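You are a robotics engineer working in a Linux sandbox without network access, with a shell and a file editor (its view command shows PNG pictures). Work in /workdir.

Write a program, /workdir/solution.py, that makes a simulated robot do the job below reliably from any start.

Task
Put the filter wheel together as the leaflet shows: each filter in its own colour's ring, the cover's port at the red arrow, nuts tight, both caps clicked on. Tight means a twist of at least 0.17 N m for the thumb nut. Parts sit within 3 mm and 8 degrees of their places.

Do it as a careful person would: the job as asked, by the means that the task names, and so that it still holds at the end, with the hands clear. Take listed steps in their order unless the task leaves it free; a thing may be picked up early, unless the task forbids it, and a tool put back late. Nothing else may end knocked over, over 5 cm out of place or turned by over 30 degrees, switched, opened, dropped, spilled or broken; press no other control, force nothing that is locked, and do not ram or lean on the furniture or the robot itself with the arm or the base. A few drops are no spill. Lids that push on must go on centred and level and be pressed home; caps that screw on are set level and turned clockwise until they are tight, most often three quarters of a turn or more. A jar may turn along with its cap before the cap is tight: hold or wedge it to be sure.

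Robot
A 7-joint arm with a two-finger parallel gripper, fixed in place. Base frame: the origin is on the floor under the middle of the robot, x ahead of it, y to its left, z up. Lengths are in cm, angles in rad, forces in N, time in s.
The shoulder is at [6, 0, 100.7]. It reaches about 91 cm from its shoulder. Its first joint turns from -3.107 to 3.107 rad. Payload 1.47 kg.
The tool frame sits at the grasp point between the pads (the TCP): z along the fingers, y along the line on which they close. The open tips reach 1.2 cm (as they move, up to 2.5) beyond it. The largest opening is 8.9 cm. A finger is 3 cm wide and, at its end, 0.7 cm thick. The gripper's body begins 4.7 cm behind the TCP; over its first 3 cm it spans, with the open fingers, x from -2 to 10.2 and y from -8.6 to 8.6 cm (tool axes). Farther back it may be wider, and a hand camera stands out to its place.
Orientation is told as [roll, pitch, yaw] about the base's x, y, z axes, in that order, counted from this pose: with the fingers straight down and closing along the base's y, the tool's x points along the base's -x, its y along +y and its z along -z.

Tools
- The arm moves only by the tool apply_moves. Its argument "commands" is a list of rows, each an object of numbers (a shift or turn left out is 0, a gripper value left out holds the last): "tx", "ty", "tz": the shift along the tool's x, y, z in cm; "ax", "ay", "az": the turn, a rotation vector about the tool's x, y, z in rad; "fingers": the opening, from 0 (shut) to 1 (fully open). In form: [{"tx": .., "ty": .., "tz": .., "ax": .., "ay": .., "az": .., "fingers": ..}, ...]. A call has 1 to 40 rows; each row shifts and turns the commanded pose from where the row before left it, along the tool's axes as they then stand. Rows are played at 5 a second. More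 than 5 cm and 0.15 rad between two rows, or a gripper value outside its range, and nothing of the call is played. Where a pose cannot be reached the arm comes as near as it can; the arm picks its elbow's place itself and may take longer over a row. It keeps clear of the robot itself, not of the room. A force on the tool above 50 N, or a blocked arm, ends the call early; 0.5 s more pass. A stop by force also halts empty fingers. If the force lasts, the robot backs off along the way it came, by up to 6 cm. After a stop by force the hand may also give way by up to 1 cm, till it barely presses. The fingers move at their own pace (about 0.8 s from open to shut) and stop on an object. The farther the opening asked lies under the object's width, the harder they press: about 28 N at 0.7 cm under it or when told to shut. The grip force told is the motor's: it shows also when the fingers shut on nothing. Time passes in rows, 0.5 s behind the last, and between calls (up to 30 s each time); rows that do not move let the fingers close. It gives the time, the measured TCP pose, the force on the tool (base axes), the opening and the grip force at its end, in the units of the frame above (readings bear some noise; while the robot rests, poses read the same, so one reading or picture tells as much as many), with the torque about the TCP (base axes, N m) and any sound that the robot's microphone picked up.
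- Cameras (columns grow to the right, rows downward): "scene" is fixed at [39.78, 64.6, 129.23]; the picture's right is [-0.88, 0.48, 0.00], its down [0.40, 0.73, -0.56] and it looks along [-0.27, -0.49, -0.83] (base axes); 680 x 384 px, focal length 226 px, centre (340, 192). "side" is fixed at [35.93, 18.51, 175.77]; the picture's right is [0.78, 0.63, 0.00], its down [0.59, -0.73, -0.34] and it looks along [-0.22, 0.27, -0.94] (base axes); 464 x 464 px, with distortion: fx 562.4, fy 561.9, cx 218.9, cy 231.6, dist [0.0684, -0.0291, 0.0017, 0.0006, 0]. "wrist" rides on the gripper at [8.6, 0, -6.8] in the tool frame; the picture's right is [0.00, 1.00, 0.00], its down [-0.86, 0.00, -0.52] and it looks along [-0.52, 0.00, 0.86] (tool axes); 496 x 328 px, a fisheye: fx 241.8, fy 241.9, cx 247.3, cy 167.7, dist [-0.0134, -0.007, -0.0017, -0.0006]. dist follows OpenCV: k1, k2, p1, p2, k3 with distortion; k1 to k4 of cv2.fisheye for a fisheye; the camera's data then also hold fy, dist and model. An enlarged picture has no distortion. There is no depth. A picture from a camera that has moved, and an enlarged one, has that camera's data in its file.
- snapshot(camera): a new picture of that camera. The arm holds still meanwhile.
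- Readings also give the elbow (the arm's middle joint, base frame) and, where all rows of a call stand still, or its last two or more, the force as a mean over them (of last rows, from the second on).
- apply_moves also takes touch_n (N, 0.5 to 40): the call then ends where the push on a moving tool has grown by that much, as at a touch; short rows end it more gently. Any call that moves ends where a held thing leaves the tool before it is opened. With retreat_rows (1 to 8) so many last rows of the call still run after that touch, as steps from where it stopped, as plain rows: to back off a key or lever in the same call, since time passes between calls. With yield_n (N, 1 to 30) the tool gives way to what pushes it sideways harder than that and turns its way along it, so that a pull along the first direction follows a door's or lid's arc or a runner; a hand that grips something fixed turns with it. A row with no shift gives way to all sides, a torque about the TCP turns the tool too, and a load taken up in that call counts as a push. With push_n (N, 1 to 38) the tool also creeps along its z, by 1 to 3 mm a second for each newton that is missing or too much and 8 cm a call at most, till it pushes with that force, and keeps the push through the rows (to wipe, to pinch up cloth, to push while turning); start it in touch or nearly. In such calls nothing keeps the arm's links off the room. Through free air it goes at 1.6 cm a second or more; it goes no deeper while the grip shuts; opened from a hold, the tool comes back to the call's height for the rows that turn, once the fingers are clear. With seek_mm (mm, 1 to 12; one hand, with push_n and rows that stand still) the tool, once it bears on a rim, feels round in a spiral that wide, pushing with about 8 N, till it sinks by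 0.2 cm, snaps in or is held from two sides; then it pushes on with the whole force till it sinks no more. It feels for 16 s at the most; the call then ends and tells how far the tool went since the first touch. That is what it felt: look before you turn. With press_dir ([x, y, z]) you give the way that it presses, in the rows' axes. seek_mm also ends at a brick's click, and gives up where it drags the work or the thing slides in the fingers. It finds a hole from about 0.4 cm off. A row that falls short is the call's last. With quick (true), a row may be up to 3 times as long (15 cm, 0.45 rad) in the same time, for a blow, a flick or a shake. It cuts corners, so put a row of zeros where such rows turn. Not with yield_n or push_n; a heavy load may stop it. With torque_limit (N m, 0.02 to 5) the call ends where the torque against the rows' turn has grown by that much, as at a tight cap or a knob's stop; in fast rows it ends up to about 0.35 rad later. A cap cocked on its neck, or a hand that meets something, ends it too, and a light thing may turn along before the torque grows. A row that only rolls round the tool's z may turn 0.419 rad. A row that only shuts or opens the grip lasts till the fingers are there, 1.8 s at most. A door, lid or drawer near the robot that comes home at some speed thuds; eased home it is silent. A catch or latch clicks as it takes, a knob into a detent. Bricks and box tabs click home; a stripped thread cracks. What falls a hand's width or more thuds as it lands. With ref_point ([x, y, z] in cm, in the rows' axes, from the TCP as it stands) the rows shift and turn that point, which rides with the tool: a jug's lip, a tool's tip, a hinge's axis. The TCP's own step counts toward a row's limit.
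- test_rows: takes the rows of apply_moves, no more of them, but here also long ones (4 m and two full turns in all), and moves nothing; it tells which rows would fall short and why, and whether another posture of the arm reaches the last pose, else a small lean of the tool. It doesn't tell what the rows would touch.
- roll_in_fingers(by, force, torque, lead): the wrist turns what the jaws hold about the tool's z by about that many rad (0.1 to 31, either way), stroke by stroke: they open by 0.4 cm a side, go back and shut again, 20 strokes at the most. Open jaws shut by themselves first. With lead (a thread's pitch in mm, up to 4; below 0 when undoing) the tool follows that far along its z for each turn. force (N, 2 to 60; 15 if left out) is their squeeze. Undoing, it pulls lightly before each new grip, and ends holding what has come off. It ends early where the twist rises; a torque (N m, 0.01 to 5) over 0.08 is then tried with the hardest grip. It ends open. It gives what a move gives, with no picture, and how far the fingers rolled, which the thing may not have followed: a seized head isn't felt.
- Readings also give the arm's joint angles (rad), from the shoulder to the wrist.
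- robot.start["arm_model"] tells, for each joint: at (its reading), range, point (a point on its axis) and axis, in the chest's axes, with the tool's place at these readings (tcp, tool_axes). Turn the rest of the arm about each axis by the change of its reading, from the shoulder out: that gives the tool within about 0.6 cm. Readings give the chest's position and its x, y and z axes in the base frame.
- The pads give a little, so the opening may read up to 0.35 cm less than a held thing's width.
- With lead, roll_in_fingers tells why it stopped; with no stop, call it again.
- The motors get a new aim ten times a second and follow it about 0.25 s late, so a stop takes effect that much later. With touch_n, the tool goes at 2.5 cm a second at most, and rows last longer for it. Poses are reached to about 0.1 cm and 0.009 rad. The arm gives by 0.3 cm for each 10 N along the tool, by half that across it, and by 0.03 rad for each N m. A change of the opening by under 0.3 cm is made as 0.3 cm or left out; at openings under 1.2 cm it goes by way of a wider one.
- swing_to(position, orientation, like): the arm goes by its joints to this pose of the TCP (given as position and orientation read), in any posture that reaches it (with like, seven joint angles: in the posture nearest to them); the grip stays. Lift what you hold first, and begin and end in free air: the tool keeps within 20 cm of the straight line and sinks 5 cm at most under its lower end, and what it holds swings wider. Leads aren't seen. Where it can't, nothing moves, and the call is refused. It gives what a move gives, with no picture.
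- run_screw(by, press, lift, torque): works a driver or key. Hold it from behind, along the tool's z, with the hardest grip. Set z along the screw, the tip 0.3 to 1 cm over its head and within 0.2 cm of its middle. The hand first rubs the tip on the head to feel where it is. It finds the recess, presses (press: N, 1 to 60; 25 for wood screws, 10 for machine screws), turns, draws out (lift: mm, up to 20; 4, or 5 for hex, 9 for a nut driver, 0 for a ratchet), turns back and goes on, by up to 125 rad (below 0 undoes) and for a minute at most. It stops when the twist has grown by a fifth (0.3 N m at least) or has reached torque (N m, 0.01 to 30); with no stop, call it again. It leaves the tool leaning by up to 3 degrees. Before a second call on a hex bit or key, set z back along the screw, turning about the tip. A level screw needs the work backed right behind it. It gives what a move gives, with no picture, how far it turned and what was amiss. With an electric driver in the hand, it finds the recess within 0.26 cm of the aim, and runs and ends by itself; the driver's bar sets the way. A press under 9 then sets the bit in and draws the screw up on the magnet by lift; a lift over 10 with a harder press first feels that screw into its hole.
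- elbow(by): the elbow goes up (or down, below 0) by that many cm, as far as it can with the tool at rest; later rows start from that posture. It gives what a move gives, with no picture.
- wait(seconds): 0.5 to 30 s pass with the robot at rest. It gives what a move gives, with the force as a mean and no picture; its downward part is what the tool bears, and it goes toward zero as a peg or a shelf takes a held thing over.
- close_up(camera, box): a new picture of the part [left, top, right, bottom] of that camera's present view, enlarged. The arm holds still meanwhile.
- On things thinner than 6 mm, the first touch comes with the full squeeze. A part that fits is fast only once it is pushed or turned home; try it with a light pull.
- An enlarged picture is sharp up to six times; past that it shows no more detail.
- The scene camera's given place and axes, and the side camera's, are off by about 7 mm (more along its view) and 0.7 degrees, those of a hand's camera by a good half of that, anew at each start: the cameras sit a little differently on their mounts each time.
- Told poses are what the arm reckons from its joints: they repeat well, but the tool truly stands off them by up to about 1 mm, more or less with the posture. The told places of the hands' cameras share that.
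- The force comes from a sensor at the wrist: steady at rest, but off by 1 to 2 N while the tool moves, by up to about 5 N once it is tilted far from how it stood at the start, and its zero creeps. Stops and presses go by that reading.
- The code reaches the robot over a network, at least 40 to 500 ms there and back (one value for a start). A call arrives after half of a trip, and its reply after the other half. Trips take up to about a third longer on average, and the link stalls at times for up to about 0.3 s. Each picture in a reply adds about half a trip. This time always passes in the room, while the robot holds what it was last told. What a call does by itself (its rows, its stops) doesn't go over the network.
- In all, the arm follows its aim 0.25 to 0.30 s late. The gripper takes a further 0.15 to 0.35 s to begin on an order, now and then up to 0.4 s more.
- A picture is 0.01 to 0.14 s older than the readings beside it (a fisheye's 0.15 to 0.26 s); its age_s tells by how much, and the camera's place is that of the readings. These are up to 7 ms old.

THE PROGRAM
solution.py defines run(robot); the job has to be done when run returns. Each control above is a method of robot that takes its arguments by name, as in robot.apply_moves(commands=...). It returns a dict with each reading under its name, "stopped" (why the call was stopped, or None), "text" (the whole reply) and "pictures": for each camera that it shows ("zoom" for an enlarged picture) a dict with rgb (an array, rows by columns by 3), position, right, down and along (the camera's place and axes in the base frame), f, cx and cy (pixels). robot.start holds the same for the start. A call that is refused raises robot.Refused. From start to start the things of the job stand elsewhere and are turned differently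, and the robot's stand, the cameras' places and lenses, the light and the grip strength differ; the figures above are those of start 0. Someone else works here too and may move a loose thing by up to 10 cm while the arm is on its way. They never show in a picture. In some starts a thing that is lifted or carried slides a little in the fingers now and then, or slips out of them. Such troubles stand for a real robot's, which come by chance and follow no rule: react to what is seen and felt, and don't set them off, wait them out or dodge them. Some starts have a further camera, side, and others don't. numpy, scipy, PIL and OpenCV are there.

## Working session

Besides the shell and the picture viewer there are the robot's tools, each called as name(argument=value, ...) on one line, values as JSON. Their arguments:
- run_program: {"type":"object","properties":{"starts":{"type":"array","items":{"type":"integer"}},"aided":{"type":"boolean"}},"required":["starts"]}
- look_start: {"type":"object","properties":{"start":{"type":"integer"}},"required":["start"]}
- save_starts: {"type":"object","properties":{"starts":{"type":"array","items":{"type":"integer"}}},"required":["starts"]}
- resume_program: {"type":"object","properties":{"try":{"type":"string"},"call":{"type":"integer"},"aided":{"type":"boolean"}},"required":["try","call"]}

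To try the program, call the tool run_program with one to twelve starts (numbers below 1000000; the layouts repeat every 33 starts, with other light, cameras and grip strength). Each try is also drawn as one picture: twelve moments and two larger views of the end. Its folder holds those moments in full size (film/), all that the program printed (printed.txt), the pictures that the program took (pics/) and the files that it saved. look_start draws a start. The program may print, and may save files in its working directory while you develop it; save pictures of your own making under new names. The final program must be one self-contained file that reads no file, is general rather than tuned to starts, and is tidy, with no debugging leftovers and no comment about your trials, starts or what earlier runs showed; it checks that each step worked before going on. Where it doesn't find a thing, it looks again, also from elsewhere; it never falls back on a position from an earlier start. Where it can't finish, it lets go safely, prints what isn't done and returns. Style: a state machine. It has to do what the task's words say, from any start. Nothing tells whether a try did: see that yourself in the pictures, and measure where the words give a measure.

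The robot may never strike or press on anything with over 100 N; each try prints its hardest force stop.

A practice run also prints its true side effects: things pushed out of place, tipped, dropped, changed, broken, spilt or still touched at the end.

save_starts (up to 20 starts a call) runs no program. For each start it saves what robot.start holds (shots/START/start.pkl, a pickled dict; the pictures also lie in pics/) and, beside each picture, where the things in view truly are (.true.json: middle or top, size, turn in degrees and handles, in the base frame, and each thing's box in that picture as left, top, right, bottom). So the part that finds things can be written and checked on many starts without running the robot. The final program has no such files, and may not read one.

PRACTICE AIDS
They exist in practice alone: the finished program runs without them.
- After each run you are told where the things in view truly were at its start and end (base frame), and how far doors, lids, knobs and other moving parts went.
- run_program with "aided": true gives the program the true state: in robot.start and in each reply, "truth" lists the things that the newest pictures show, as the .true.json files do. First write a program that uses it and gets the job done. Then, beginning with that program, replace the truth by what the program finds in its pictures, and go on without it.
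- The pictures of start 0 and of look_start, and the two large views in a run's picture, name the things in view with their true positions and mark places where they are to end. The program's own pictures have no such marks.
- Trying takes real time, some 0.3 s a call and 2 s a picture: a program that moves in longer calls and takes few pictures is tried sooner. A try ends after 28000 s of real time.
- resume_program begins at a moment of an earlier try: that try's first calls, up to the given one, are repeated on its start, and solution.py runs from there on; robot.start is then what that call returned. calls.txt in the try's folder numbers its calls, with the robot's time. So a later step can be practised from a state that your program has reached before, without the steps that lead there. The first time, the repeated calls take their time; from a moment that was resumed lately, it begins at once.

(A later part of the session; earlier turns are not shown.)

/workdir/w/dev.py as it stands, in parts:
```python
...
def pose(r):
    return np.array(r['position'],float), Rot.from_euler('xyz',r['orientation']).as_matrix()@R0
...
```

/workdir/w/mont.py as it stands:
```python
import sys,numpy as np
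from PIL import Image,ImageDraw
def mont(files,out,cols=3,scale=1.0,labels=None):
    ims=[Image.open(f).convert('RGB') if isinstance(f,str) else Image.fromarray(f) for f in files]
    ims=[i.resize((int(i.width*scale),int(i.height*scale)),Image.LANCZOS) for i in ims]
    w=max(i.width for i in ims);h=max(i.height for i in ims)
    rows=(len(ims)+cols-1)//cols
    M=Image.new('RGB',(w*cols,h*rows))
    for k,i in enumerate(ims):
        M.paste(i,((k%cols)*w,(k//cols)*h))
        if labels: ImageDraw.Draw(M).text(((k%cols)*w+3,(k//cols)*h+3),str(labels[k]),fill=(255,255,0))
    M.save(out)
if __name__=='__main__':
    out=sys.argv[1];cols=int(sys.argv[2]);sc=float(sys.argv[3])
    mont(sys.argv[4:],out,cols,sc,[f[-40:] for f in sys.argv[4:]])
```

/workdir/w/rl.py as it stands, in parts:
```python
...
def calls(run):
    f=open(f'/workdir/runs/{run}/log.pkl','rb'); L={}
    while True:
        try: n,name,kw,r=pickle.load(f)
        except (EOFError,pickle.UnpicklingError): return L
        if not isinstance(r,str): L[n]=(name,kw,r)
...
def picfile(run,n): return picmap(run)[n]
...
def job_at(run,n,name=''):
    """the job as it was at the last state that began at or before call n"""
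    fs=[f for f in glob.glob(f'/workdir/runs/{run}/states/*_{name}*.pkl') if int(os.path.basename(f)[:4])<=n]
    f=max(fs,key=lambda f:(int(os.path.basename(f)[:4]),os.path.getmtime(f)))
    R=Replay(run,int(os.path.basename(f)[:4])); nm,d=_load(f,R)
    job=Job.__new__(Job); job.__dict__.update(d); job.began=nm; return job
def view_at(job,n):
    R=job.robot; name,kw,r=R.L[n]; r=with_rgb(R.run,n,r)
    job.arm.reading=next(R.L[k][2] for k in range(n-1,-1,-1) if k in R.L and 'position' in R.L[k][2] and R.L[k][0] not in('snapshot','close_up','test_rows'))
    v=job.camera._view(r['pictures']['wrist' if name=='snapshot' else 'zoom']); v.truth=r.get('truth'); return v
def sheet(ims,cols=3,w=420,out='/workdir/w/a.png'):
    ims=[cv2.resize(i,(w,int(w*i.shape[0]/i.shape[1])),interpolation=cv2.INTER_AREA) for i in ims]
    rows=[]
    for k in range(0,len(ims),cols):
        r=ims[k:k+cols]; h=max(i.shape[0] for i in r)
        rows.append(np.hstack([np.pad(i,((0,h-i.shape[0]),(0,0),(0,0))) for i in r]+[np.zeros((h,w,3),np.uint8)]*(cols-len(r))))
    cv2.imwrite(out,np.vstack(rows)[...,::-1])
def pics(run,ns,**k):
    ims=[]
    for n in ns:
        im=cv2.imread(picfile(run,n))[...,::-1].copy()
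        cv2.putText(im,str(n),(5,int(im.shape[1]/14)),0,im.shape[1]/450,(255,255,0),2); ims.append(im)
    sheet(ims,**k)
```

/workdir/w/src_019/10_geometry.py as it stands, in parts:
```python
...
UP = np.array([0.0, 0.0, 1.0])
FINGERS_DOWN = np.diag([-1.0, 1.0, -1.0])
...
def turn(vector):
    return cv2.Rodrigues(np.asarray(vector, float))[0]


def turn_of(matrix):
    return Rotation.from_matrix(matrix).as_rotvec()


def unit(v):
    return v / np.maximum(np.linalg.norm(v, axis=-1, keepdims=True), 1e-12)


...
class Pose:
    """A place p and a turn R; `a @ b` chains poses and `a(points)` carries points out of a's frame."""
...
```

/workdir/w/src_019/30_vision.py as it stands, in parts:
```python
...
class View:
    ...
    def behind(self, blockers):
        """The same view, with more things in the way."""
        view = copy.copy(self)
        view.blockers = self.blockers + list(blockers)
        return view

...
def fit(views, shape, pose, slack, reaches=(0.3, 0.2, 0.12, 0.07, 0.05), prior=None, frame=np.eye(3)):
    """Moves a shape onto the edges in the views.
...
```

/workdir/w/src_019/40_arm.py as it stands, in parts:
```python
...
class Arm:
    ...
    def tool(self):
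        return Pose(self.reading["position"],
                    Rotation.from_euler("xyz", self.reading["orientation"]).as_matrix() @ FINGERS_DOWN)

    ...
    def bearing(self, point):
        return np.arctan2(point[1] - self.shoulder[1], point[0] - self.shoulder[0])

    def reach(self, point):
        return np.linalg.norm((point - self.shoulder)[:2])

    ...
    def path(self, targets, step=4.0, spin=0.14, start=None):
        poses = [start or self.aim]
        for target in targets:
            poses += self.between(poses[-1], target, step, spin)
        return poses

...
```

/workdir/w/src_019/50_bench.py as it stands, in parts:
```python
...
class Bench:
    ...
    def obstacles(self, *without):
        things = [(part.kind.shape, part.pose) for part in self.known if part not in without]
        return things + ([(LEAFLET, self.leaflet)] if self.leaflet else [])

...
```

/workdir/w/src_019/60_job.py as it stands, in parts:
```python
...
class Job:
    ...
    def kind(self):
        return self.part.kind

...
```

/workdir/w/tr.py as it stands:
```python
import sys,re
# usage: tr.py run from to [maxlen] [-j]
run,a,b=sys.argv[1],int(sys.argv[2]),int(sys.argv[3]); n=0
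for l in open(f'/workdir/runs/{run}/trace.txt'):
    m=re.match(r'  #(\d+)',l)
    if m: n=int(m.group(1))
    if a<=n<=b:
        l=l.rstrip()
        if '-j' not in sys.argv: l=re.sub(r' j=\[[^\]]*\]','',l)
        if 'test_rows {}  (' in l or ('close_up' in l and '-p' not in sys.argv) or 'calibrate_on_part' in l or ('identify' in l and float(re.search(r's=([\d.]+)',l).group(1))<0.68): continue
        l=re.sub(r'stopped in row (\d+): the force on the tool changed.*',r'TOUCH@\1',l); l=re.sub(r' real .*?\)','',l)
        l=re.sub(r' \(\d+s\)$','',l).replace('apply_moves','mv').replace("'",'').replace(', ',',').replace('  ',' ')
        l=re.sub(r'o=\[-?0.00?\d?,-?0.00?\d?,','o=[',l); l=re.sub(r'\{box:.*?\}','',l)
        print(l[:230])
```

View /workdir/w/a.png

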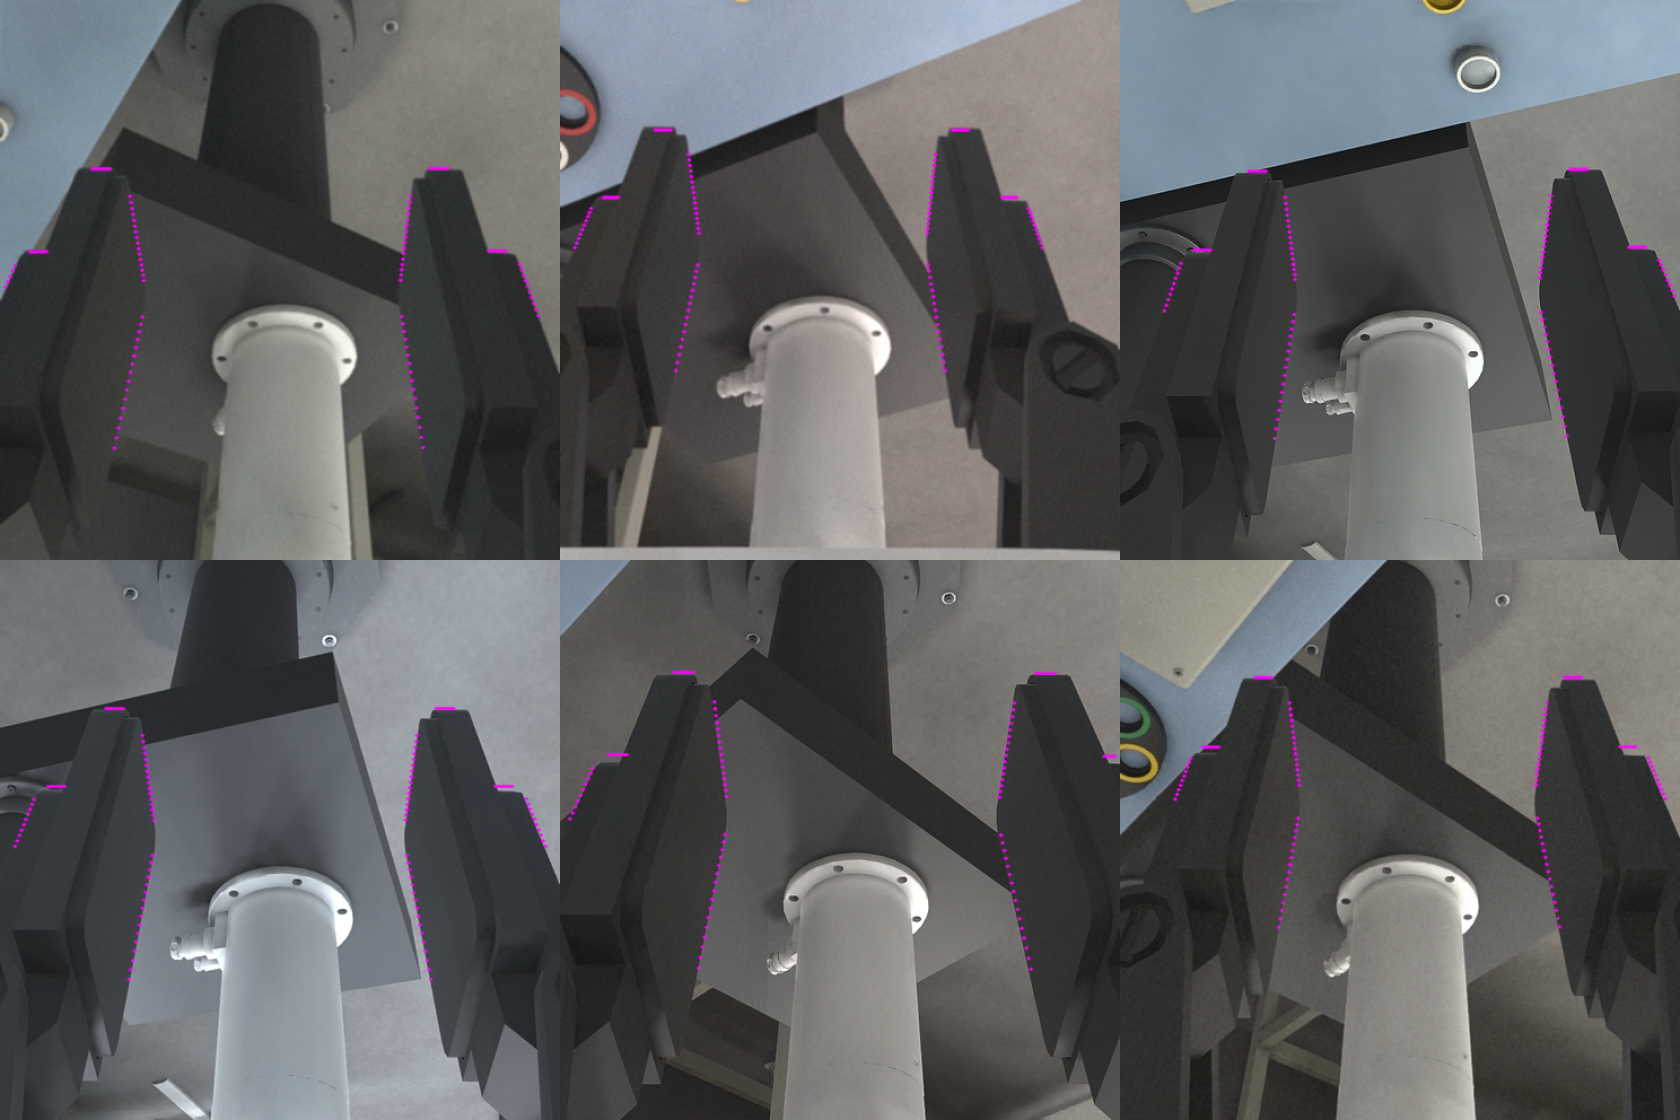

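```bash
cd /workdir; cat > w/t2.py <<'E'
exec(open('/workdir/w/rl.py').read())
for s in (8,):
    run=f'019_start{s}'; L=calls(run); print('==',run)
    for f in sorted(glob.glob(f'/workdir/runs/{run}/states/*_grasp.pkl')):
        n=int(os.path.basename(f)[:4]); job=job_at(run,n,'grasp')
        m=next((k for k in range(n+1,n+5) if L[k][0]=='close_up'),None)
        if m is None or L[n][0]!='close_up': continue
        part=job.part; H=job.bench.height
        v=view_at(job,m).behind(job.bench.obstacles(part))
        EDGE_BIAS=0.
        r=fit([v],part.kind.shape,part.pose,(1,1,1,0,0,0 if part.kind.is_round else .05))
        T=min(v.truth,key=lambda t:np.linalg.norm(np.array(t['centre'][:2])-r.pose.p[:2]))
        print(f"{part.kind.name:12s} z={r.pose.p[2]:.2f} dxy={r.pose.p[:2]-T['centre'][:2]} reach={job.arm.reach(v.tool.p):.0f} bear={job.arm.bearing(v.tool.p):.2f} lean={job.take_lean} j={np.array(job.arm.reading['joint angles'])}")
E
python3 w/t2.py; python3 w/tr.py 019_start8 147 156 | cut -c1-170
```

```text
== 019_start8
filter disc  z=74.28 dxy=[-0.03  0.01] reach=49 bear=2.00 lean=0.0 j=[ 0.85  0.99  1.29  2.08 -1.15  1.08 -1.15]
shaft cap    z=74.45 dxy=[-0.06  0.09] reach=66 bear=1.12 lean=0.0 j=[ 0.61  1.06  0.8   1.29 -0.77  1.11  0.45]
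filter       z=74.46 dxy=[-0.08  0.09] reach=72 bear=1.06 lean=0.2 j=[ 0.62  1.13  0.76  1.15 -0.84  0.94  0.37]
filter       z=74.44 dxy=[-0.06  0.09] reach=66 bear=0.91 lean=0.0 j=[ 0.45  1.06  0.74  1.23 -0.72  1.11  0.37]
filter       z=74.32 dxy=[-0.06  0.06] reach=49 bear=1.01 lean=0.0 j=[-0.08  0.89  1.19  2.07 -1.05  0.98 -1.09]
filter       z=74.34 dxy=[-0.05 -0.02] reach=57 bear=1.08 lean=0.0 j=[ 0.25  0.92  1.01  1.77 -0.92  1.   -0.47]
filter       z=74.35 dxy=[-0.03  0.01] reach=57 bear=0.81 lean=0.0 j=[ 0.12  0.81  0.82  1.76 -0.73  0.91  0.38]
filter       z=74.24 dxy=[-0.01 -0.06] reach=45 bear=1.14 lean=0.0 j=[-0.11  0.92  1.31  2.23 -1.14  1.   -1.24]
filter       z=74.44 dxy=[0.02 0.07] reach=63 bear=0.77 lean=0.0 j=[ 0.09  1.11  1.03  1.42 -0.99  1.17 -1.18]
cover        z=74.41 dxy=[-0.15 -0.01] reach=76 bear=1.83 lean=0.35 j=[ 1.36  1.18  0.9   1.07 -1.01  0.92  0.39]
cover        z=74.38 dxy=[-0.07  0.06] reach=66 bear=1.88 lean=0.0 j=[ 1.25  1.14  1.1   1.25 -0.99  1.31 -0.85]
thumb nut    z=74.47 dxy=[-0.07  0.18] reach=65 bear=1.02 lean=0.0 j=[ 0.42  1.13  0.97  1.31 -0.94  1.17 -1.15]
   find_on_seat FILTER s=0.95 n=98 p=[14.24 55.72 78.89] yaw=58.4 tilt=0.004
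== FINISH_STEP @147 [filter 2]
== APPROACH @147 [filter 3]
 #149 mv[11] t=308.6 p=[32.98,50.05,88.59] o=[-1.044] F=[0.41,-0.17,0.15] w=3.96/0.1 
   confirm FILTER s=0.97 n=121 p=[32.91 49.97 74.19] yaw=0.0 tilt=0.000
== GRASP @150 [filter 3]
 #151 mv[22] {touch_n: 5.0} t=314.2 p=[32.9,49.95,78.32] o=[-1.044] F=[0.1,-0.1,-0.1] w=3.96/0.0 
 #152 mv[7] {touch_n: 5.0} t=316.5 p=[32.91,49.96,77.34] o=[-1.044] F=[0.36,-0.12,-0.21] w=3.96/0.1 
!! TROUBLE the fingers met something on the way down
== RECOVER @152 [filter 3]
 #153 mv[9] t=319.1 p=[32.93,49.98,88.7] o=[-1.044] F=[0.3,-0.39,0.08] w=3.96/0.0 
 #154 mv[4] t=320.7 p=[32.9,49.99,88.52] o=[-1.044] F=[0.24,-0.32,-0.25] w=3.96/0.1 
== APPROACH @154 [filter 3]
 #156 mv[5] t=323.1 p=[32.91,49.99,88.52] o=[-1.044] F=[0.24,-0.27,-0.23] w=3.96/0.2 
```

```bash
cd /workdir; cat > w/t4.py <<'E'
exec(open('/workdir/w/rl.py').read())
def T(r): return Pose(r['position'],Rotation.from_euler('xyz',r['orientation']).as_matrix()@FINGERS_DOWN)
for s in (0,2,28,23,8,31):
    run=f'019_start{s}'; L=calls(run); aim=T(L[0][2]); chain=[]; E=[]; prev=None
    def flush():
        global chain
        if len(chain)>=5:
            m=np.mean([c[1] for c in chain],0)
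            E.extend((c[0],c[1]-m,*c[2:]) for c in chain)
        chain=[]
    for n,(name,kw,r) in L.items():
        if name in('swing_to','roll_in_fingers'): flush(); aim=T(r)
        if name!='apply_moves': continue
        a0=aim; last=np.zeros(3)
        for row in kw['commands']:
            b=aim@Pose([row.get(k,0) for k in('tx','ty','tz')],turn([row.get(k,0) for k in('ax','ay','az')]))
            if np.linalg.norm(b.p-aim.p)>1e-4: last=b.p-aim.p
            aim=b
        if r['stopped'] or 'out of reach' in r['text'] or 'push_n' in kw:
            flush(); R=aim.R; aim=T(r); 
            if r['stopped'] and 'touch_n' in kw: aim.R=R
            continue
        if 'mean force' in r and np.linalg.norm(r['mean force'])<2:
            chain.append((n,np.array(r['position'])-aim.p,last,aim.p,np.array(r['joint angles']),turn_of(T(r).R@aim.R.T)))
    flush()
    rad=np.array([unit((e[3]-[6,0,0])*[1,1,0]) for e in E]); tan=np.cross(UP,rad); e=np.array([x[1] for x in E]); last=np.array([x[2] for x in E])
    comp=np.c_[(e*rad).sum(1),(e*tan).sum(1),e[:,2]]; lc=np.c_[(last*rad).sum(1),(last*tan).sum(1),last[:,2]]
    print(s,len(E),'sd rad,tan,z',np.round(comp.std(0),3).tolist(),'max',np.abs(comp).max(0),'corr with last dir',[round(np.corrcoef(comp[:,i],np.sign(lc[:,i])*(np.abs(lc[:,i])>.02))[0,1],2) for i in range(3)],'rot sd',np.round(np.std([x[5] for x in E],0),4).tolist(), 'chest',L[200][2].get('chest axes'))
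    if s==8:
        J=np.array([r['joint angles'] for n,(name,kw,r) in L.items() if name=='apply_moves'])
        for n in (251,253,254,255,270,272,273,274): print(n,L[n][2]['joint angles'],L[n][2]['position'],L[n][2]['chest position'])
E
python3 w/t4.py
```

```text
0 126 sd rad,tan,z [0.033, 0.036, 0.048] max [0.09 0.1  0.12] corr with last dir [np.float64(-0.3), np.float64(-0.06), np.float64(-0.42)] rot sd [0.0026, 0.0027, 0.0024] chest [[1.0, 0.0, 0.0], [0.0, 1.0, 0.0], [0.0, 0.0, 1.0]]
2 319 sd rad,tan,z [0.54, 0.341, 0.419] max [1.93 1.45 1.25] corr with last dir [np.float64(-0.12), np.float64(-0.14), np.float64(-0.09)] rot sd [0.0024, 0.0045, 0.0135] chest [[1.0, 0.0, 0.0], [0.0, 1.0, 0.0], [0.0, 0.0, 1.0]]
28 121 sd rad,tan,z [0.03, 0.029, 0.066] max [0.08 0.11 0.21] corr with last dir [np.float64(-0.21), np.float64(-0.18), np.float64(-0.33)] rot sd [0.0025, 0.0025, 0.0026] chest [[1.0, 0.0, 0.0], [0.0, 1.0, 0.0], [0.0, 0.0, 1.0]]
23 150 sd rad,tan,z [0.066, 0.048, 0.059] max [0.19 0.17 0.22] corr with last dir [np.float64(0.11), np.float64(-0.12), np.float64(-0.23)] rot sd [0.0024, 0.0028, 0.004] chest [[1.0, 0.0, 0.0], [0.0, 1.0, 0.0], [0.0, 0.0, 1.0]]
8 311 sd rad,tan,z [0.201, 0.133, 0.175] max [0.87 0.45 0.49] corr with last dir [np.float64(-0.09), np.float64(-0.07), np.float64(0.04)] rot sd [0.0034, 0.004, 0.0043] chest [[1.0, 0.0, 0.0], [0.0, 1.0, 0.0], [0.0, 0.0, 1.0]]
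251 [0.449, 0.321, 0.944, 2.042, -0.326, 0.929, 1.588] [17.9, 48.68, 88.39] [-0.0, 0.0, 100.7]
253 [0.461, 0.339, 0.929, 2.053, -0.346, 0.906, 1.602] [17.92, 48.65, 87.42] [-0.0, 0.0, 100.7]
254 [0.466, 0.342, 0.927, 2.047, -0.349, 0.909, 1.607] [17.76, 48.84, 87.45] [-0.0, 0.0, 100.7]
255 [0.461, 0.337, 0.929, 2.054, -0.346, 0.906, 1.602] [17.81, 48.66, 87.38] [-0.0, 0.0, 100.7]
270 [0.246, 0.948, 1.316, 1.689, -0.953, 1.293, -1.874] [26.67, 53.14, 87.03] [-0.0, 0.0, 100.7]
272 [0.246, 0.956, 1.302, 1.703, -0.965, 1.274, -1.869] [26.65, 53.05, 86.01] [-0.0, 0.0, 100.7]
273 [0.25, 0.955, 1.304, 1.696, -0.962, 1.278, -1.873] [26.68, 53.18, 86.24] [-0.0, 0.0, 100.7]
274 [0.248, 0.956, 1.3, 1.698, -0.963, 1.276, -1.873] [26.82, 53.12, 86.08] [-0.0, 0.0, 100.7]
31 229 sd rad,tan,z [0.035, 0.036, 0.046] max [0.2  0.13 0.19] corr with last dir [np.float64(-0.1), np.float64(0.03), np.float64(-0.16)] rot sd [0.0028, 0.0022, 0.003] chest None
```

```bash
cd /workdir; for s in 0 2 28 23 8 31; do echo "--- $s: $(grep -E '^== ' runs/019_start$s/trace.txt | awk '{print $2}' | sort | uniq -c | awk '{printf "%s:%s ",$2,$1}')"; done; for s in 0 2 28 23 8 31; do grep -A2 -E "^== INSERT" runs/019_start$s/trace.txt | grep -E "INSERT|apply" | sed -E 's/ j=\[[^]]*\]//; s/real.*calls [0-9]+s\)//; s/o=\[[^]]*\]//; s/stopped in row ([0-9]+).*/TOUCH \1/' | cut -c1-140 | grep -v "apply_moves\[2\]" | paste - - | cut -c1-230 | awk -v s=$s '{print s,$0}' | head -0; done; python3 w/tr.py 019_start31 280 340 | cut -c1-150 | grep -v identify | head -70
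```

```text
--- 0: ALIGN:12 APPROACH:14 CARRY:13 CHECK:10 FINISH_STEP:12 GRASP:13 INSERT:12 PRESS:2 READ_BASE:1 READ_DISC:1 RECOVER:1 RETIRE:1 SEARCH:1 START_NUT:2 SURVEY:1 TIGHTEN:2 
--- 2: ALIGN:10 APPROACH:20 BRING_NEARER:1 CARRY:10 CHECK:9 FINISH_STEP:9 GRASP:11 INSERT:10 PRESS:1 READ_BASE:1 READ_DISC:1 RECOVER:9 RETIRE:1 SEARCH:9 START_NUT:1 SURVEY:1 TIGHTEN:1 
--- 28: ALIGN:12 APPROACH:12 CARRY:12 CHECK:10 FINISH_STEP:12 GRASP:12 INSERT:12 PRESS:2 READ_BASE:1 READ_DISC:1 RETIRE:1 START_NUT:2 SURVEY:1 TIGHTEN:2 
--- 23: ALIGN:13 APPROACH:18 BRING_NEARER:4 CARRY:12 CHECK:11 FINISH_STEP:12 GRASP:17 INSERT:13 PRESS:2 READ_BASE:1 READ_DISC:1 RECOVER:1 RETIRE:1 SEARCH:1 START_NUT:2 SURVEY:1 TAMP:1 TIGHTEN:2 
--- 8: ALIGN:10 APPROACH:22 BRING_NEARER:2 CARRY:10 CHECK:9 FINISH_STEP:9 GRASP:13 INSERT:10 PRESS:1 READ_BASE:1 READ_DISC:1 RECOVER:10 RETIRE:1 SEARCH:9 START_NUT:1 SURVEY:1 TIGHTEN:1 
--- 31: ALIGN:13 APPROACH:38 BRING_NEARER:4 CARRY:12 CHECK:9 FINISH_STEP:10 GRASP:17 INSERT:13 PRESS:1 READ_BASE:1 READ_DISC:7 RECOVER:18 RETIRE:1 SEARCH:11 START_NUT:1 SURVEY:7 TIGHTEN:1 
 #280 mv[8] t=478.9 p=[54.27,41.97,100.2] o=[-2.213] F=[-0.57,-0.03,0.34] w=4.0/0.1 
 #281 snapshot {} 
== APPROACH @282 [filter 1]
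 #283 test_rows {} would fall short: row 3,4,5 (row 3: the arm is stretched; short by 7.2 cm and 0.122 rad; no clear posture reaches the last pose fro
 #285 mv[9] t=483.6 p=[68.96,47.2,88.5] o=[0.0,0.347,-2.497] F=[0.45,0.59,-0.04] w=4.0/0.1 
   confirm FILTER s=0.94 n=102 p=[68.8 47.25 74.16] yaw=0.0 tilt=0.000
== GRASP @286 [filter 1]
 #287 mv[22] {touch_n: 5.0} t=489.0 p=[68.81,47.28,78.15] o=[0.0,0.346,-2.496] F=[-0.6,0.5,-0.1] w=4.0/0.0 
 #288 mv[7] {touch_n: 5.0} t=491.1 p=[68.83,47.3,77.27] o=[0.0,0.347,-2.496] F=[-0.31,0.42,0.29] w=4.0/0.0 
   confirm FILTER s=0.98 n=121 p=[68.83 47.27 74.16] yaw=0.0 tilt=0.000
 #290 mv[2] t=493.1 p=[68.83,47.3,77.27] o=[0.0,0.347,-2.496] F=[-0.35,0.5,0.43] w=2.8/23.3 
 #291 mv[4] {touch_n: 7.0} t=494.7 p=[68.87,47.22,78.25] o=[0.0,0.346,-2.496] F=[-0.1,0.5,-0.3] w=2.76/22.9 
== BRING_NEARER @291 [filter 1] hold=[-1.07 -0.  2.92] [ 0.43 -0.14 -2.46]
 #292 mv[14] t=498.9 p=[47.64,39.81,79.3] o=[0.002,0.347,-2.497] F=[0.2,0.5,0.3] w=2.76/22.7 
 #293 mv[12] {touch_n: 4.0} t=501.2 p=[47.64,39.82,77.68] o=[0.0,0.346,-2.497] F=[-0.2,0.4,0.9] w=2.76/22.4 [TOUCH@8
 #294 mv[2] t=502.7 p=[47.64,39.82,77.68] o=[0.0,0.346,-2.497] F=[-0.06,0.51,0.41] w=3.44/0.1 
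== APPROACH @294 [filter 1]
 #296 mv[11] t=506.0 p=[47.64,39.87,88.47] o=[-2.272] F=[-0.16,0.17,-0.07] w=3.96/0.0 
   confirm FILTER s=0.95 n=122 p=[47.73 39.86 74.16] yaw=-0.1 tilt=0.000
== GRASP @297 [filter 1]
 #298 mv[22] {touch_n: 5.0} t=511.4 p=[47.72,39.9,78.18] o=[-2.272] F=[-0.2,0.5,0.2] w=3.96/0.0 
 #299 mv[7] {touch_n: 5.0} t=513.5 p=[47.64,39.91,77.19] o=[-2.272] F=[-0.04,0.58,0.23] w=3.96/0.0 
   confirm FILTER s=0.96 n=124 p=[47.69 39.85 74.17] yaw=-0.1 tilt=0.000
 #301 mv[2] t=515.5 p=[47.65,39.91,77.19] o=[-2.272] F=[-0.04,0.54,0.24] w=2.8/24.3 
 #302 mv[4] {touch_n: 7.0} t=516.9 p=[47.66,39.86,78.2] o=[-2.272] F=[0.0,0.6,-0.3] w=2.8/24.5 
== CARRY @302 [filter 1] hold=[-0.02 -0.  3.02] [ 0.  -0.  -2.27]
 #303 mv[21] t=522.3 p=[26.19,32.32,85.82] o=[-2.236] F=[-0.15,0.4,0.2] w=2.8/24.3 
== ALIGN @303 [filter 1] hold=[-0.02 -0.  3.02] [ 0.  -0.  -2.27]
   measure_hold FILTER s=0.98 n=103 p=[26.18 32.29 82.79] yaw=2.0 tilt=0.005
   measure_seat DISC s=0.95 n=153 p=[25.99 36.73 78.54] yaw=-118.0 tilt=0.000
 #305 mv[9] {touch_n: 5.0} t=525.1 p=[26.11,32.25,83.58] o=[-2.236] F=[-0.08,0.73,0.28] w=2.8/24.2 
   measure_hold FILTER s=0.95 n=103 p=[26.11 32.24 80.54] yaw=2.0 tilt=0.001
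   measure_seat DISC s=0.87 n=97 p=[26.02 36.73 78.53] yaw=-118.0 tilt=0.000
 #307 mv[6] {touch_n: 5.0} t=527.3 p=[26.16,32.31,82.62] o=[-2.236] F=[0.13,0.5,0.28] w=2.8/24.2 
 #308 mv[4] {touch_n: 5.0} t=528.7 p=[26.19,32.17,82.55] o=[-2.236] F=[0.08,0.51,0.18] w=2.8/24.7 
 #309 mv[4] {touch_n: 5.0} t=530.2 p=[26.15,32.3,82.57] o=[-2.236] F=[-0.05,0.51,0.23] w=2.8/24.7 
== INSERT @309 [filter 1] hold=[-0.02 -0.  3.04] [ 0.01 -0.  -2.27]
 #310 mv[8] {touch_n: 5.0} t=531.9 p=[26.18,32.29,82.13] o=[-2.236] F=[-0.3,0.3,0.1] w=2.8/23.9 [TOUCH@5
 #311 mv[9] t=534.4 p=[26.2,32.28,84.86] o=[-2.236] F=[-0.18,0.54,0.02] w=2.8/24.2 
== ALIGN @311 [filter 1] hold=[-0.02 -0.  3.04] [ 0.01 -0.  -2.27]
   measure_hold FILTER s=0.98 n=103 p=[26.2 32.27 81.82] yaw=2.0 tilt=0.002
   measure_seat DISC s=0.95 n=128 p=[26.02 36.75 78.53] yaw=-117.9 tilt=0.000
 #313 mv[7] {touch_n: 5.0} t=536.9 p=[26.21,32.26,83.55] o=[-2.236] F=[0.1,0.41,0.1] w=2.8/24.8 
   measure_hold FILTER s=0.95 n=103 p=[26.2 32.25 80.51] yaw=2.0 tilt=0.002
   measure_seat DISC s=0.90 n=99 p=[26.  36.73 78.53] yaw=-118.0 tilt=0.000
 #315 mv[6] {touch_n: 5.0} t=539.0 p=[26.2,32.26,82.65] o=[-2.235] F=[-0.09,0.58,0.15] w=2.8/24.4 
 #316 mv[4] {touch_n: 5.0} t=540.5 p=[26.17,32.21,82.56] o=[-2.236] F=[-0.08,0.41,0.14] w=2.8/24.5 
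== INSERT @316 [filter 1] hold=[-0.03 -0.  3.04] [ 0.01 -0.  -2.27]
 #317 mv[8] {touch_n: 5.0} t=542.9 p=[26.17,32.22,81.79] o=[-2.236] F=[0.0,0.6,1.5] w=2.8/24.8 [TOUCH@8
 #318 mv[2] t=544.4 p=[26.17,32.22,81.79] o=[-2.236] F=[0.06,0.7,0.59] w=3.48/0.1 
== CHECK @318 [filter 1]
 #319 mv[6] t=546.2 p=[26.15,32.22,84.62] o=[-2.236] F=[-0.1,0.35,0.18] w=3.48/0.1 
   find_on_seat FILTER s=0.92 n=98 p=[26.17 32.22 78.79] yaw=-118.0 tilt=0.002
== FINISH_STEP @320 [filter 1]
== APPROACH @320 [filter 2]
 #322 mv[13] t=550.9 p=[54.89,40.58,88.36] o=[-2.965] F=[0.37,0.72,0.3] w=3.96/0.0 
   confirm FILTER s=0.98 n=122 p=[55.07 40.72 74.16] yaw=-0.0 tilt=0.000
== GRASP @323 [filter 2]
 #324 mv[22] {touch_n: 5.0} t=556.2 p=[55.03,40.73,78.07] o=[-2.965] F=[0.0,0.7,0.5] w=3.96/0.1 
 #325 mv[7] {touch_n: 5.0} t=558.3 p=[55.1,40.76,77.14] o=[-2.965] F=[0.05,0.72,0.29] w=3.96/0.0 
   confirm FILTER s=0.98 n=123 p=[55.1 40.71 74.17] yaw=-0.0 tilt=0.000
 #327 mv[2] t=560.1 p=[55.11,40.76,77.16] o=[-2.965] F=[0.01,0.67,0.46] w=2.76/24.1 
 #328 mv[4] {touch_n: 7.0} t=561.6 p=[55.07,40.69,78.19] o=[-2.965] F=[0.1,0.7,0.0] w=2.76/24.1 
== CARRY @328 [filter 2] hold=[-0.03 0.  2.99] [ 0.  -0.  -2.96]
 #329 mv[22] t=567.1 p=[29.95,34.63,85.19] o=[-2.932] F=[-0.02,0.81,0.13] w=2.76/23.6 
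== ALIGN @329 [filter 2] hold=[-0.03 0.  2.99] [ 0.  -0.  -2.96]
   measure_hold FILTER s=0.98 n=98 p=[29.92 34.62 82.2 ] yaw=1.9 tilt=0.006
   measure_seat DISC s=0.97 n=102 p=[25.99 36.77 78.54] yaw=-118.0 tilt=0.000
 #331 mv[8] {touch_n: 5.0} t=569.7 p=[29.98,34.66,83.45] o=[-2.932] F=[0.07,0.64,0.27] w=2.76/23.4 
   measure_hold FILTER s=0.97 n=97 p=[29.94 34.65 80.46] yaw=1.8 tilt=0.009
```

```bash
cd /workdir; grep -n -E "TROUBLE" runs/019_start31/trace.txt | sed -n 7,12p; grep -B14 -A32 -E "TROUBLE the part has slipped" runs/019_start31/trace.txt | sed -E 's/ j=\[[^]]*\]//; s/real.*calls [0-9]+s\)//' | grep -v test_rows | cut -c1-150 | tail -42
```

```text
445:!! TROUBLE the fingers did not close on the part
455:!! TROUBLE the part is not where it was
737:!! TROUBLE the part has slipped out of the fingers
895:!! TROUBLE the part has slipped out of the fingers
918:!! TROUBLE the part is not where it was
935:!! TROUBLE the part is not where it was
  #535 apply_moves[22]  t=1124.5 p=[49.99, 47.62, 89.29] o=[-0.004, 0.005, -0.696] F=[0.55, 0.33, 0.76] w=3.56/0.0  (3s)
  #536 close_up {'box': [214, 91, 284, 161]}  (1s)
      confirm NUT s=0.95 n=122 p=[49.93 47.72 74.16] yaw=0.2 tilt=0.000
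== GRASP @536 [thumb nut 2] 
  #537 apply_moves[24] {'touch_n': 5.0} t=1130.2 p=[49.89, 47.64, 78.03] o=[-0.004, 0.005, -0.696] F=[0.5, 0.4, 0.9] w=3.56/0.1  (3s)
  #538 apply_moves[7] {'touch_n': 5.0} t=1132.3 p=[49.87, 47.66, 76.99] o=[-0.004, 0.005, -0.696] F=[0.49, 0.22, 0.95] w=3.56/0.0  (1s)
  #539 close_up {'box': [216, 180, 286, 250]}  (1s)
      confirm NUT s=0.98 n=124 p=[49.98 47.71 74.16] yaw=0.2 tilt=0.000
  #540 apply_moves[4] {'touch_n': 5.0} t=1134.0 p=[50.01, 47.69, 77.0] o=[-0.004, 0.005, -0.696] F=[0.52, 0.39, 0.84] w=3.56/0.1  (1s)
  #541 apply_moves[2]  t=1135.7 p=[50.01, 47.69, 77.0] o=[-0.004, 0.005, -0.696] F=[0.46, 0.38, 0.83] w=2.36/23.8  (1s)
  #542 apply_moves[4] {'touch_n': 7.0} t=1137.2 p=[49.96, 47.7, 77.98] o=[-0.004, 0.005, -0.696] F=[0.5, 0.6, 0.4] w=2.36/23.8  (2s)
== CARRY @542 [thumb nut 2]  hold=[0.02 0.   2.84] [-0.   -0.01 -0.7 ]
  #543 apply_moves[18]  t=1139.3 p=[44.9, 44.5, 78.81] o=[0.002, -0.002, -0.413] F=[0.5, 0.2, 1.1] w=1.36/0.0 ['stopped in row 5: the held thing left 
!! TROUBLE the part has slipped out of the fingers
== RECOVER @543 [thumb nut 2] 
  #544 apply_moves[2]  t=1141.1 p=[44.89, 44.52, 78.82] o=[0.0, -0.002, -0.413] F=[0.49, 0.45, 0.82] w=3.56/0.1  (1s)
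  #545 apply_moves[9]  t=1143.6 p=[44.86, 44.5, 89.29] o=[0.0, -0.002, -0.413] F=[0.33, 0.33, 0.95] w=3.56/0.1  (1s)
== APPROACH @545 [thumb nut 2] 
== SEARCH @545 [thumb nut 2] 
  #547 apply_moves[16]  t=1148.3 p=[44.86, 44.5, 100.21] o=[0.004, 0.002, -2.023] F=[0.39, 0.22, 0.83] w=3.56/0.0  (3s)
  #548 snapshot {}  (2s)
  #549 close_up {'box': [203, 43, 310, 146]}  (2s)
      identify NUT s=0.69 n=120 p=[46.41 44.43 74.15] yaw=-0.0 tilt=0.000
  #551 apply_moves[16]  t=1154.7 p=[44.89, 44.49, 100.11] o=[0.004, 0.002, -0.424] F=[0.46, 0.42, 0.86] w=3.56/0.0  (3s)
  #552 snapshot {}  (2s)
  #553 close_up {'box': [197, 57, 302, 159]}  (2s)
      identify FILTER s=0.67 n=121 p=[46.3  44.34 74.16] yaw=0.0 tilt=0.000
      identify NUT s=0.72 n=121 p=[46.31 44.38 74.15] yaw=0.0 tilt=0.000
== APPROACH @553 [thumb nut 2] 
  #555 apply_moves[7]  t=1158.9 p=[46.27, 44.43, 89.28] o=[0.001, 0.0, -0.524] F=[0.59, 0.57, 0.44] w=3.56/0.1  (2s)
  #556 close_up {'box': [213, 92, 283, 162]}  (1s)
      confirm NUT s=0.54 n=123 p=[46.27 44.43 74.16] yaw=0.0 tilt=0.000
      confirm NUT s=0.56 n=122 p=[46.02 44.04 74.16] yaw=0.0 tilt=0.000
!! TROUBLE the part is not where it was
== RECOVER @556 [thumb nut 2] 
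  #557 apply_moves[4]  t=1161.1 p=[46.28, 44.43, 89.28] o=[0.001, 0.0, -0.524] F=[0.41, 0.36, 0.71] w=3.56/0.0  (1s)
== APPROACH @557 [thumb nut 2] 
== SEARCH @557 [thumb nut 2] 
  #559 apply_moves[15]  t=1165.6 p=[46.27, 44.35, 100.17] o=[0.003, 0.002, -2.046] F=[0.42, 0.34, 0.72] w=3.56/0.1  (2s)
  #560 snapshot {}  (1s)
  #561 close_up {'box': [194, 46, 301, 150]}  (2s)
      identify SHAFT_CAP s=0.66 n=82 p=[46.5  44.13 74.16] yaw=-0.0 tilt=0.000
```

```bash
cd /workdir; cat > w/t1.py <<'E'
exec(open('/workdir/w/rl.py').read())
L=calls('019_start31')
for n in (542,543,544,556):
    print(n,[t for t in L[n][2].get('truth',[]) if 'nut' in t['name']])
print(L[543][2]['text'][-500:])
for n in range(430,470):
    if L[n][0]=='apply_moves': print(n,[(t['centre'],t['yaw'],t['tilt']) for t in L[n][2].get('truth',[]) if 'cover' in t['name']],L[n][2]['position'],L[n][2]['grip_width'],L[n][2]['stopped'],L[n][2].get('heard'))
pics('019_start31',[536,549,553,556],cols=4,w=400)
E
python3 w/t1.py
```

```text
542 [{'name': 'thumb nut', 'centre': [17.5, 36.3, 83.1], 'size': [2.4, 2.4, 1.4], 'yaw': 20.0, 'tilt': 0, 'foot_top_z': [82.4, 83.8]}, {'name': 'thumb nut', 'centre': [49.9, 47.7, 75.7], 'size': [2.4, 2.4, 1.4], 'yaw': -111.0, 'tilt': 0, 'foot_top_z': [75.0, 76.4]}]
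543 [{'name': 'thumb nut', 'centre': [17.5, 36.3, 83.1], 'size': [2.4, 2.4, 1.4], 'yaw': 20.0, 'tilt': 0, 'foot_top_z': [82.4, 83.8]}, {'name': 'thumb nut', 'centre': [46.4, 44.1, 74.7], 'size': [2.4, 2.4, 1.4], 'yaw': 12.0, 'tilt': 179, 'foot_top_z': [74.0, 75.4]}]
544 [{'name': 'thumb nut', 'centre': [17.5, 36.3, 83.1], 'size': [2.4, 2.4, 1.4], 'yaw': 20.0, 'tilt': 0, 'foot_top_z': [82.4, 83.8]}, {'name': 'thumb nut', 'centre': [46.4, 44.3, 74.7], 'size': [2.4, 2.4, 1.4], 'yaw': 9.0, 'tilt': 180, 'foot_top_z': [74.0, 75.4]}]
556 [{'name': 'thumb nut', 'centre': [17.5, 36.3, 83.1], 'size': [2.4, 2.4, 1.4], 'yaw': 20.0, 'tilt': 0, 'foot_top_z': [82.4, 83.8]}, {'name': 'thumb nut', 'centre': [46.4, 44.3, 74.7], 'size': [2.4, 2.4, 1.4], 'yaw': 9.0, 'tilt': 180, 'foot_top_z': [74.0, 75.4]}]
44.9, 44.5, 78.81]
orientation: [0.002, -0.002, -0.413]
wrist_force: [0.5, 0.2, 1.1]
torque: [-0.07, 0.08, 0.03]
grip_width: 1.36
grasp_force: 0.0
joint angles: [-0.01, 1.112, 1.208, 1.632, -1.107, 1.218, -1.274]
elbow: [33.12, 4.59, 111.99]
joints allow a turn about the tool's z of: [5.411, -1.745]
chest position: [-0.01, -0.0, 100.69]
chest axes: [[1.0, 0.0, 0.0], [0.0, 1.0, 0.0001], [0.0, -0.0001, 1.0]]
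stopped in row 5: the held thing left the tool; the commanded pose is now the measured one
430 [([-2.7, 51.8, 77.1], -174.0, 0)] [22.29, 34.15, 81.75] 3.44 None None
431 [([-2.7, 51.8, 77.1], -174.0, 0)] [22.26, 34.07, 84.67] 3.44 None None
434 [([-2.7, 51.8, 77.1], -174.0, 0)] [-3.35, 56.11, 88.44] 4.76 None None
436 [([-2.7, 51.8, 77.1], -174.0, 0)] [-3.33, 56.11, 82.23] 4.76 None None
437 [([-2.7, 51.8, 77.1], -174.0, 0)] [-3.28, 56.18, 81.22] 4.76 None None
439 [([-2.7, 51.7, 77.1], -174.0, 0)] [-3.28, 56.18, 81.23] 3.52 None None
440 [([-2.7, 51.7, 78.1], -174.0, 0)] [-3.26, 56.17, 82.21] 3.52 None None
441 [([5.6, 49.2, 77.1], -176.0, 0)] [7.81, 53.21, 86.16] 2.56 stopped in row 9: the held thing left the tool; the commanded pose is now the measured one None
442 [([5.6, 49.2, 77.1], -176.0, 0)] [7.84, 53.22, 86.16] 4.76 None None
443 [([5.6, 49.2, 77.1], -176.0, 0)] [7.75, 53.22, 88.49] 4.76 None None
445 [([5.6, 49.2, 77.1], -176.0, 0)] [7.81, 53.17, 100.18] 4.76 None None
449 [([5.6, 49.2, 77.1], -176.0, 0)] [5.18, 53.64, 88.45] 4.76 None None
451 [([5.6, 49.2, 77.1], -176.0, 0)] [5.18, 53.61, 82.31] 4.76 None None
452 [([5.6, 49.2, 77.1], -176.0, 0)] [5.2, 53.64, 81.27] 4.76 None None
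454 [([5.6, 49.2, 77.1], -176.0, 0)] [5.2, 53.66, 81.27] 3.52 None None
455 [([5.6, 49.1, 78.0], -176.0, 0)] [5.21, 53.63, 82.2] 3.52 None None
456 [([26.0, 36.6, 87.7], -178.0, 0)] [25.76, 41.17, 91.83] 3.52 None None
458 [([26.1, 36.6, 84.5], -178.0, 0)] [25.82, 41.16, 88.65] 3.52 None None
460 [([26.1, 36.7, 83.5], -178.0, 0)] [25.85, 41.17, 87.7] 3.52 None None
461 [([26.0, 36.6, 83.4], -178.0, 0)] [25.8, 41.09, 87.56] 3.52 None None
462 [([26.1, 36.7, 83.5], -178.0, 0)] [25.85, 41.16, 87.64] 3.52 None None
463 [([26.1, 36.7, 81.1], -178.0, 0)] [25.82, 41.25, 85.27] 3.52 stopped in row 18: the force on the tool changed by as much as was asked; the commanded pose now lies on the row's line, as far along as the tool got None
464 [([26.1, 36.8, 81.1], -178.0, 0)] [25.8, 41.2, 85.27] 4.28 None None
465 [([26.1, 36.8, 81.1], -178.0, 0)] [25.78, 41.17, 88.15] 4.28 None None
468 [([26.1, 36.8, 81.1], -178.0, 0)] [42.87, 61.32, 89.29] 3.56 None None
```

View /workdir/w/a.png

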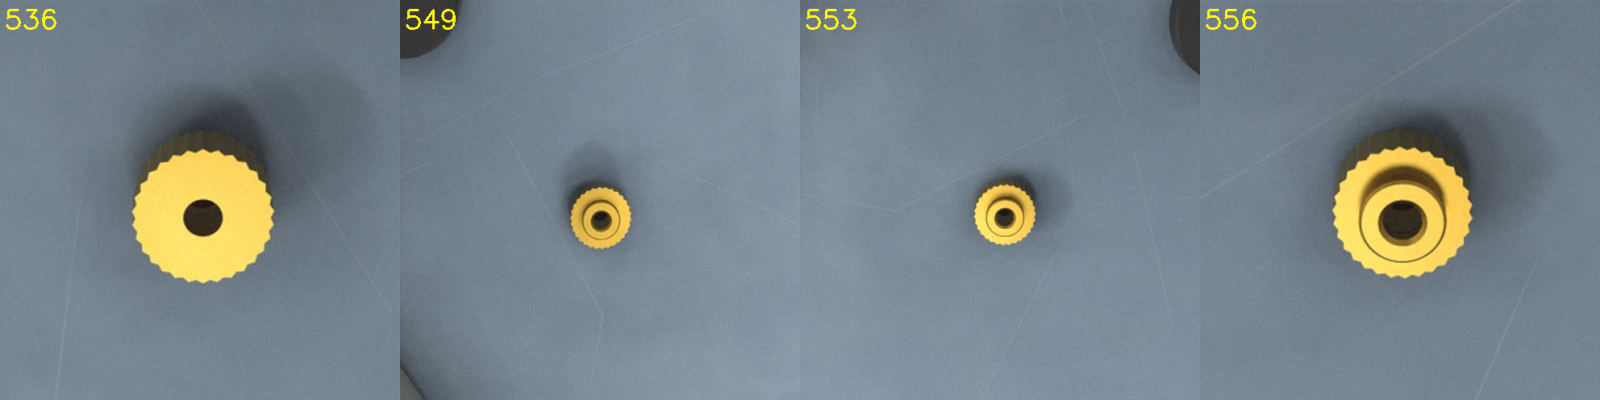

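```bash
cd /workdir; grep -E "TROUBLE|confirm FILTER|^  #[0-9]+ close_up" runs/018_start1/trace.txt | grep -B6 -A14 "slipped" | cut -c1-110 | head -40; cat > w/t1.py <<'E'
exec(open('/workdir/w/rl.py').read())
L=calls('018_start1'); last=None
for n,(name,kw,r) in L.items():
    f=[(t['centre'],t['tilt']) for t in r.get('truth') or [] if t['tilt']>20]
    if f and f!=last: print(n,name,f); last=f
E
python3 w/t1.py | head -12
```

```text
  #237 close_up {'box': [201, 105, 290, 251]}  (2s)
  #239 close_up {'box': [188, 138, 304, 251]}  (2s)
  #244 close_up {'box': [211, 153, 281, 223]}  (2s)
  #248 close_up {'box': [210, 97, 280, 167]}  (2s)
      confirm FILTER s=0.60 n=122 p=[42.92 38.32 73.99] yaw=-0.0 tilt=0.000
      confirm FILTER s=0.98 n=122 p=[42.69 38.42 74.12] yaw=0.0 tilt=0.000
!! TROUBLE the part has slipped out of the fingers
  #259 close_up {'box': [148, 102, 244, 197]}  (2s)
  #262 close_up {'box': [210, 96, 280, 166]}  (2s)
      confirm FILTER s=0.98 n=122 p=[33.74 33.03 74.1 ] yaw=-0.0 tilt=0.000
  #268 close_up {'box': [201, 106, 290, 250]}  (2s)
  #270 close_up {'box': [187, 138, 303, 250]}  (2s)
  #275 close_up {'box': [210, 152, 280, 222]}  (2s)
  #279 close_up {'box': [210, 97, 280, 167]}  (2s)
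      confirm FILTER s=0.50 n=122 p=[28.83 34.29 72.93] yaw=-0.0 tilt=0.000
      confirm FILTER s=0.62 n=122 p=[28.64 34.51 72.88] yaw=-0.0 tilt=0.000
!! TROUBLE the part is not where it was
  #284 close_up {'box': [189, 46, 297, 151]}  (2s)
  #287 close_up {'box': [211, 97, 281, 167]}  (2s)
      confirm FILTER s=0.93 n=122 p=[28.4  34.67 74.01] yaw=0.0 tilt=0.000
  #293 close_up {'box': [201, 106, 290, 251]}  (3s)
--
  #324 close_up {'box': [212, 152, 282, 222]}  (2s)
  #327 close_up {'box': [206, 17, 388, 242]}  (2s)
  #333 close_up {'box': [183, 0, 440, 304]}  (2s)
  #335 close_up {'box': [172, 0, 435, 299]}  (2s)
  #340 close_up {'box': [193, 11, 426, 290]}  (2s)
  #343 close_up {'box': [211, 93, 281, 163]}  (2s)
!! TROUBLE the part has slipped out of the fingers
  #354 close_up {'box': [152, 49, 257, 153]}  (2s)
  #357 close_up {'box': [211, 94, 281, 164]}  (2s)
  #363 close_up {'box': [196, 127, 293, 253]}  (2s)
  #365 close_up {'box': [191, 143, 299, 252]}  (2s)
  #369 close_up {'box': [191, 142, 299, 252]}  (2s)
  #371 close_up {'box': [192, 144, 299, 252]}  (2s)
  #381 close_up {'box': [212, 188, 282, 258]}  (3s)
  #385 close_up {'box': [212, 193, 282, 263]}  (3s)
  #389 close_up {'box': [210, 196, 280, 266]}  (3s)
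  #391 close_up {'box': [211, 158, 281, 228]}  (2s)
  #394 close_up {'box': [210, 95, 280, 165]}  (2s)
253 apply_moves [([33.8, 33.0, 74.7], 180)]
266 apply_moves [([33.7, 33.0, 76.1], 180)]
267 apply_moves [([18.2, 42.7, 86.6], 180)]
269 apply_moves [([18.2, 42.7, 80.9], 180)]
271 apply_moves [([18.2, 42.8, 80.2], 180)]
272 apply_moves [([18.2, 42.7, 79.3], 180)]
373 apply_moves [([18.2, 42.8, 79.3], 180)]
405 apply_moves [([18.1, 42.8, 79.3], 180)]
```

```bash
cd /workdir; cat > w/t1.py <<'E'
exec(open('/workdir/w/rl.py').read())
pics('018_start1',[248,262,270,275],cols=4,w=420)
E
python3 w/t1.py
```

```text
(no output)
```

View /workdir/w/a.png

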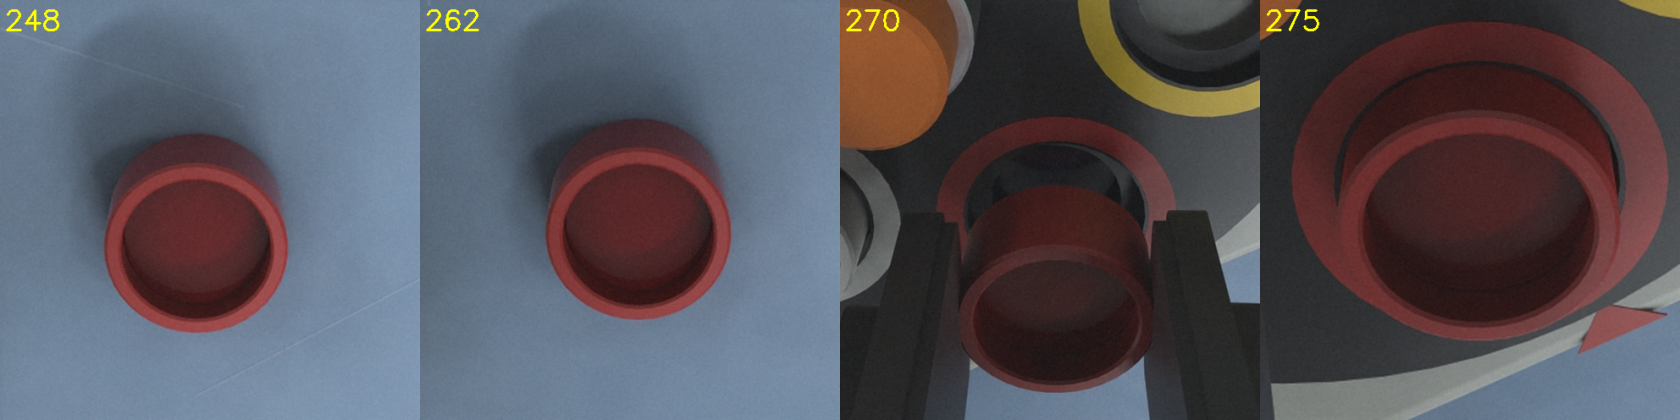

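```bash
cd /workdir; cat > w/t1.py <<'E'
exec(open('/workdir/w/rl.py').read())
ims=[cv2.imread(picfile('019_start31',n))[...,::-1] for n in (27,548)]+[cv2.imread(picfile('019_start23',n))[...,::-1] for n in [k for k,v in calls('019_start23').items() if v[0]=='snapshot'][1:2]]+[cv2.imread(picfile('019_start2',280))[...,::-1]]
sheet(ims,2,700)
E
python3 w/t1.py
```

```text
(no output)
```

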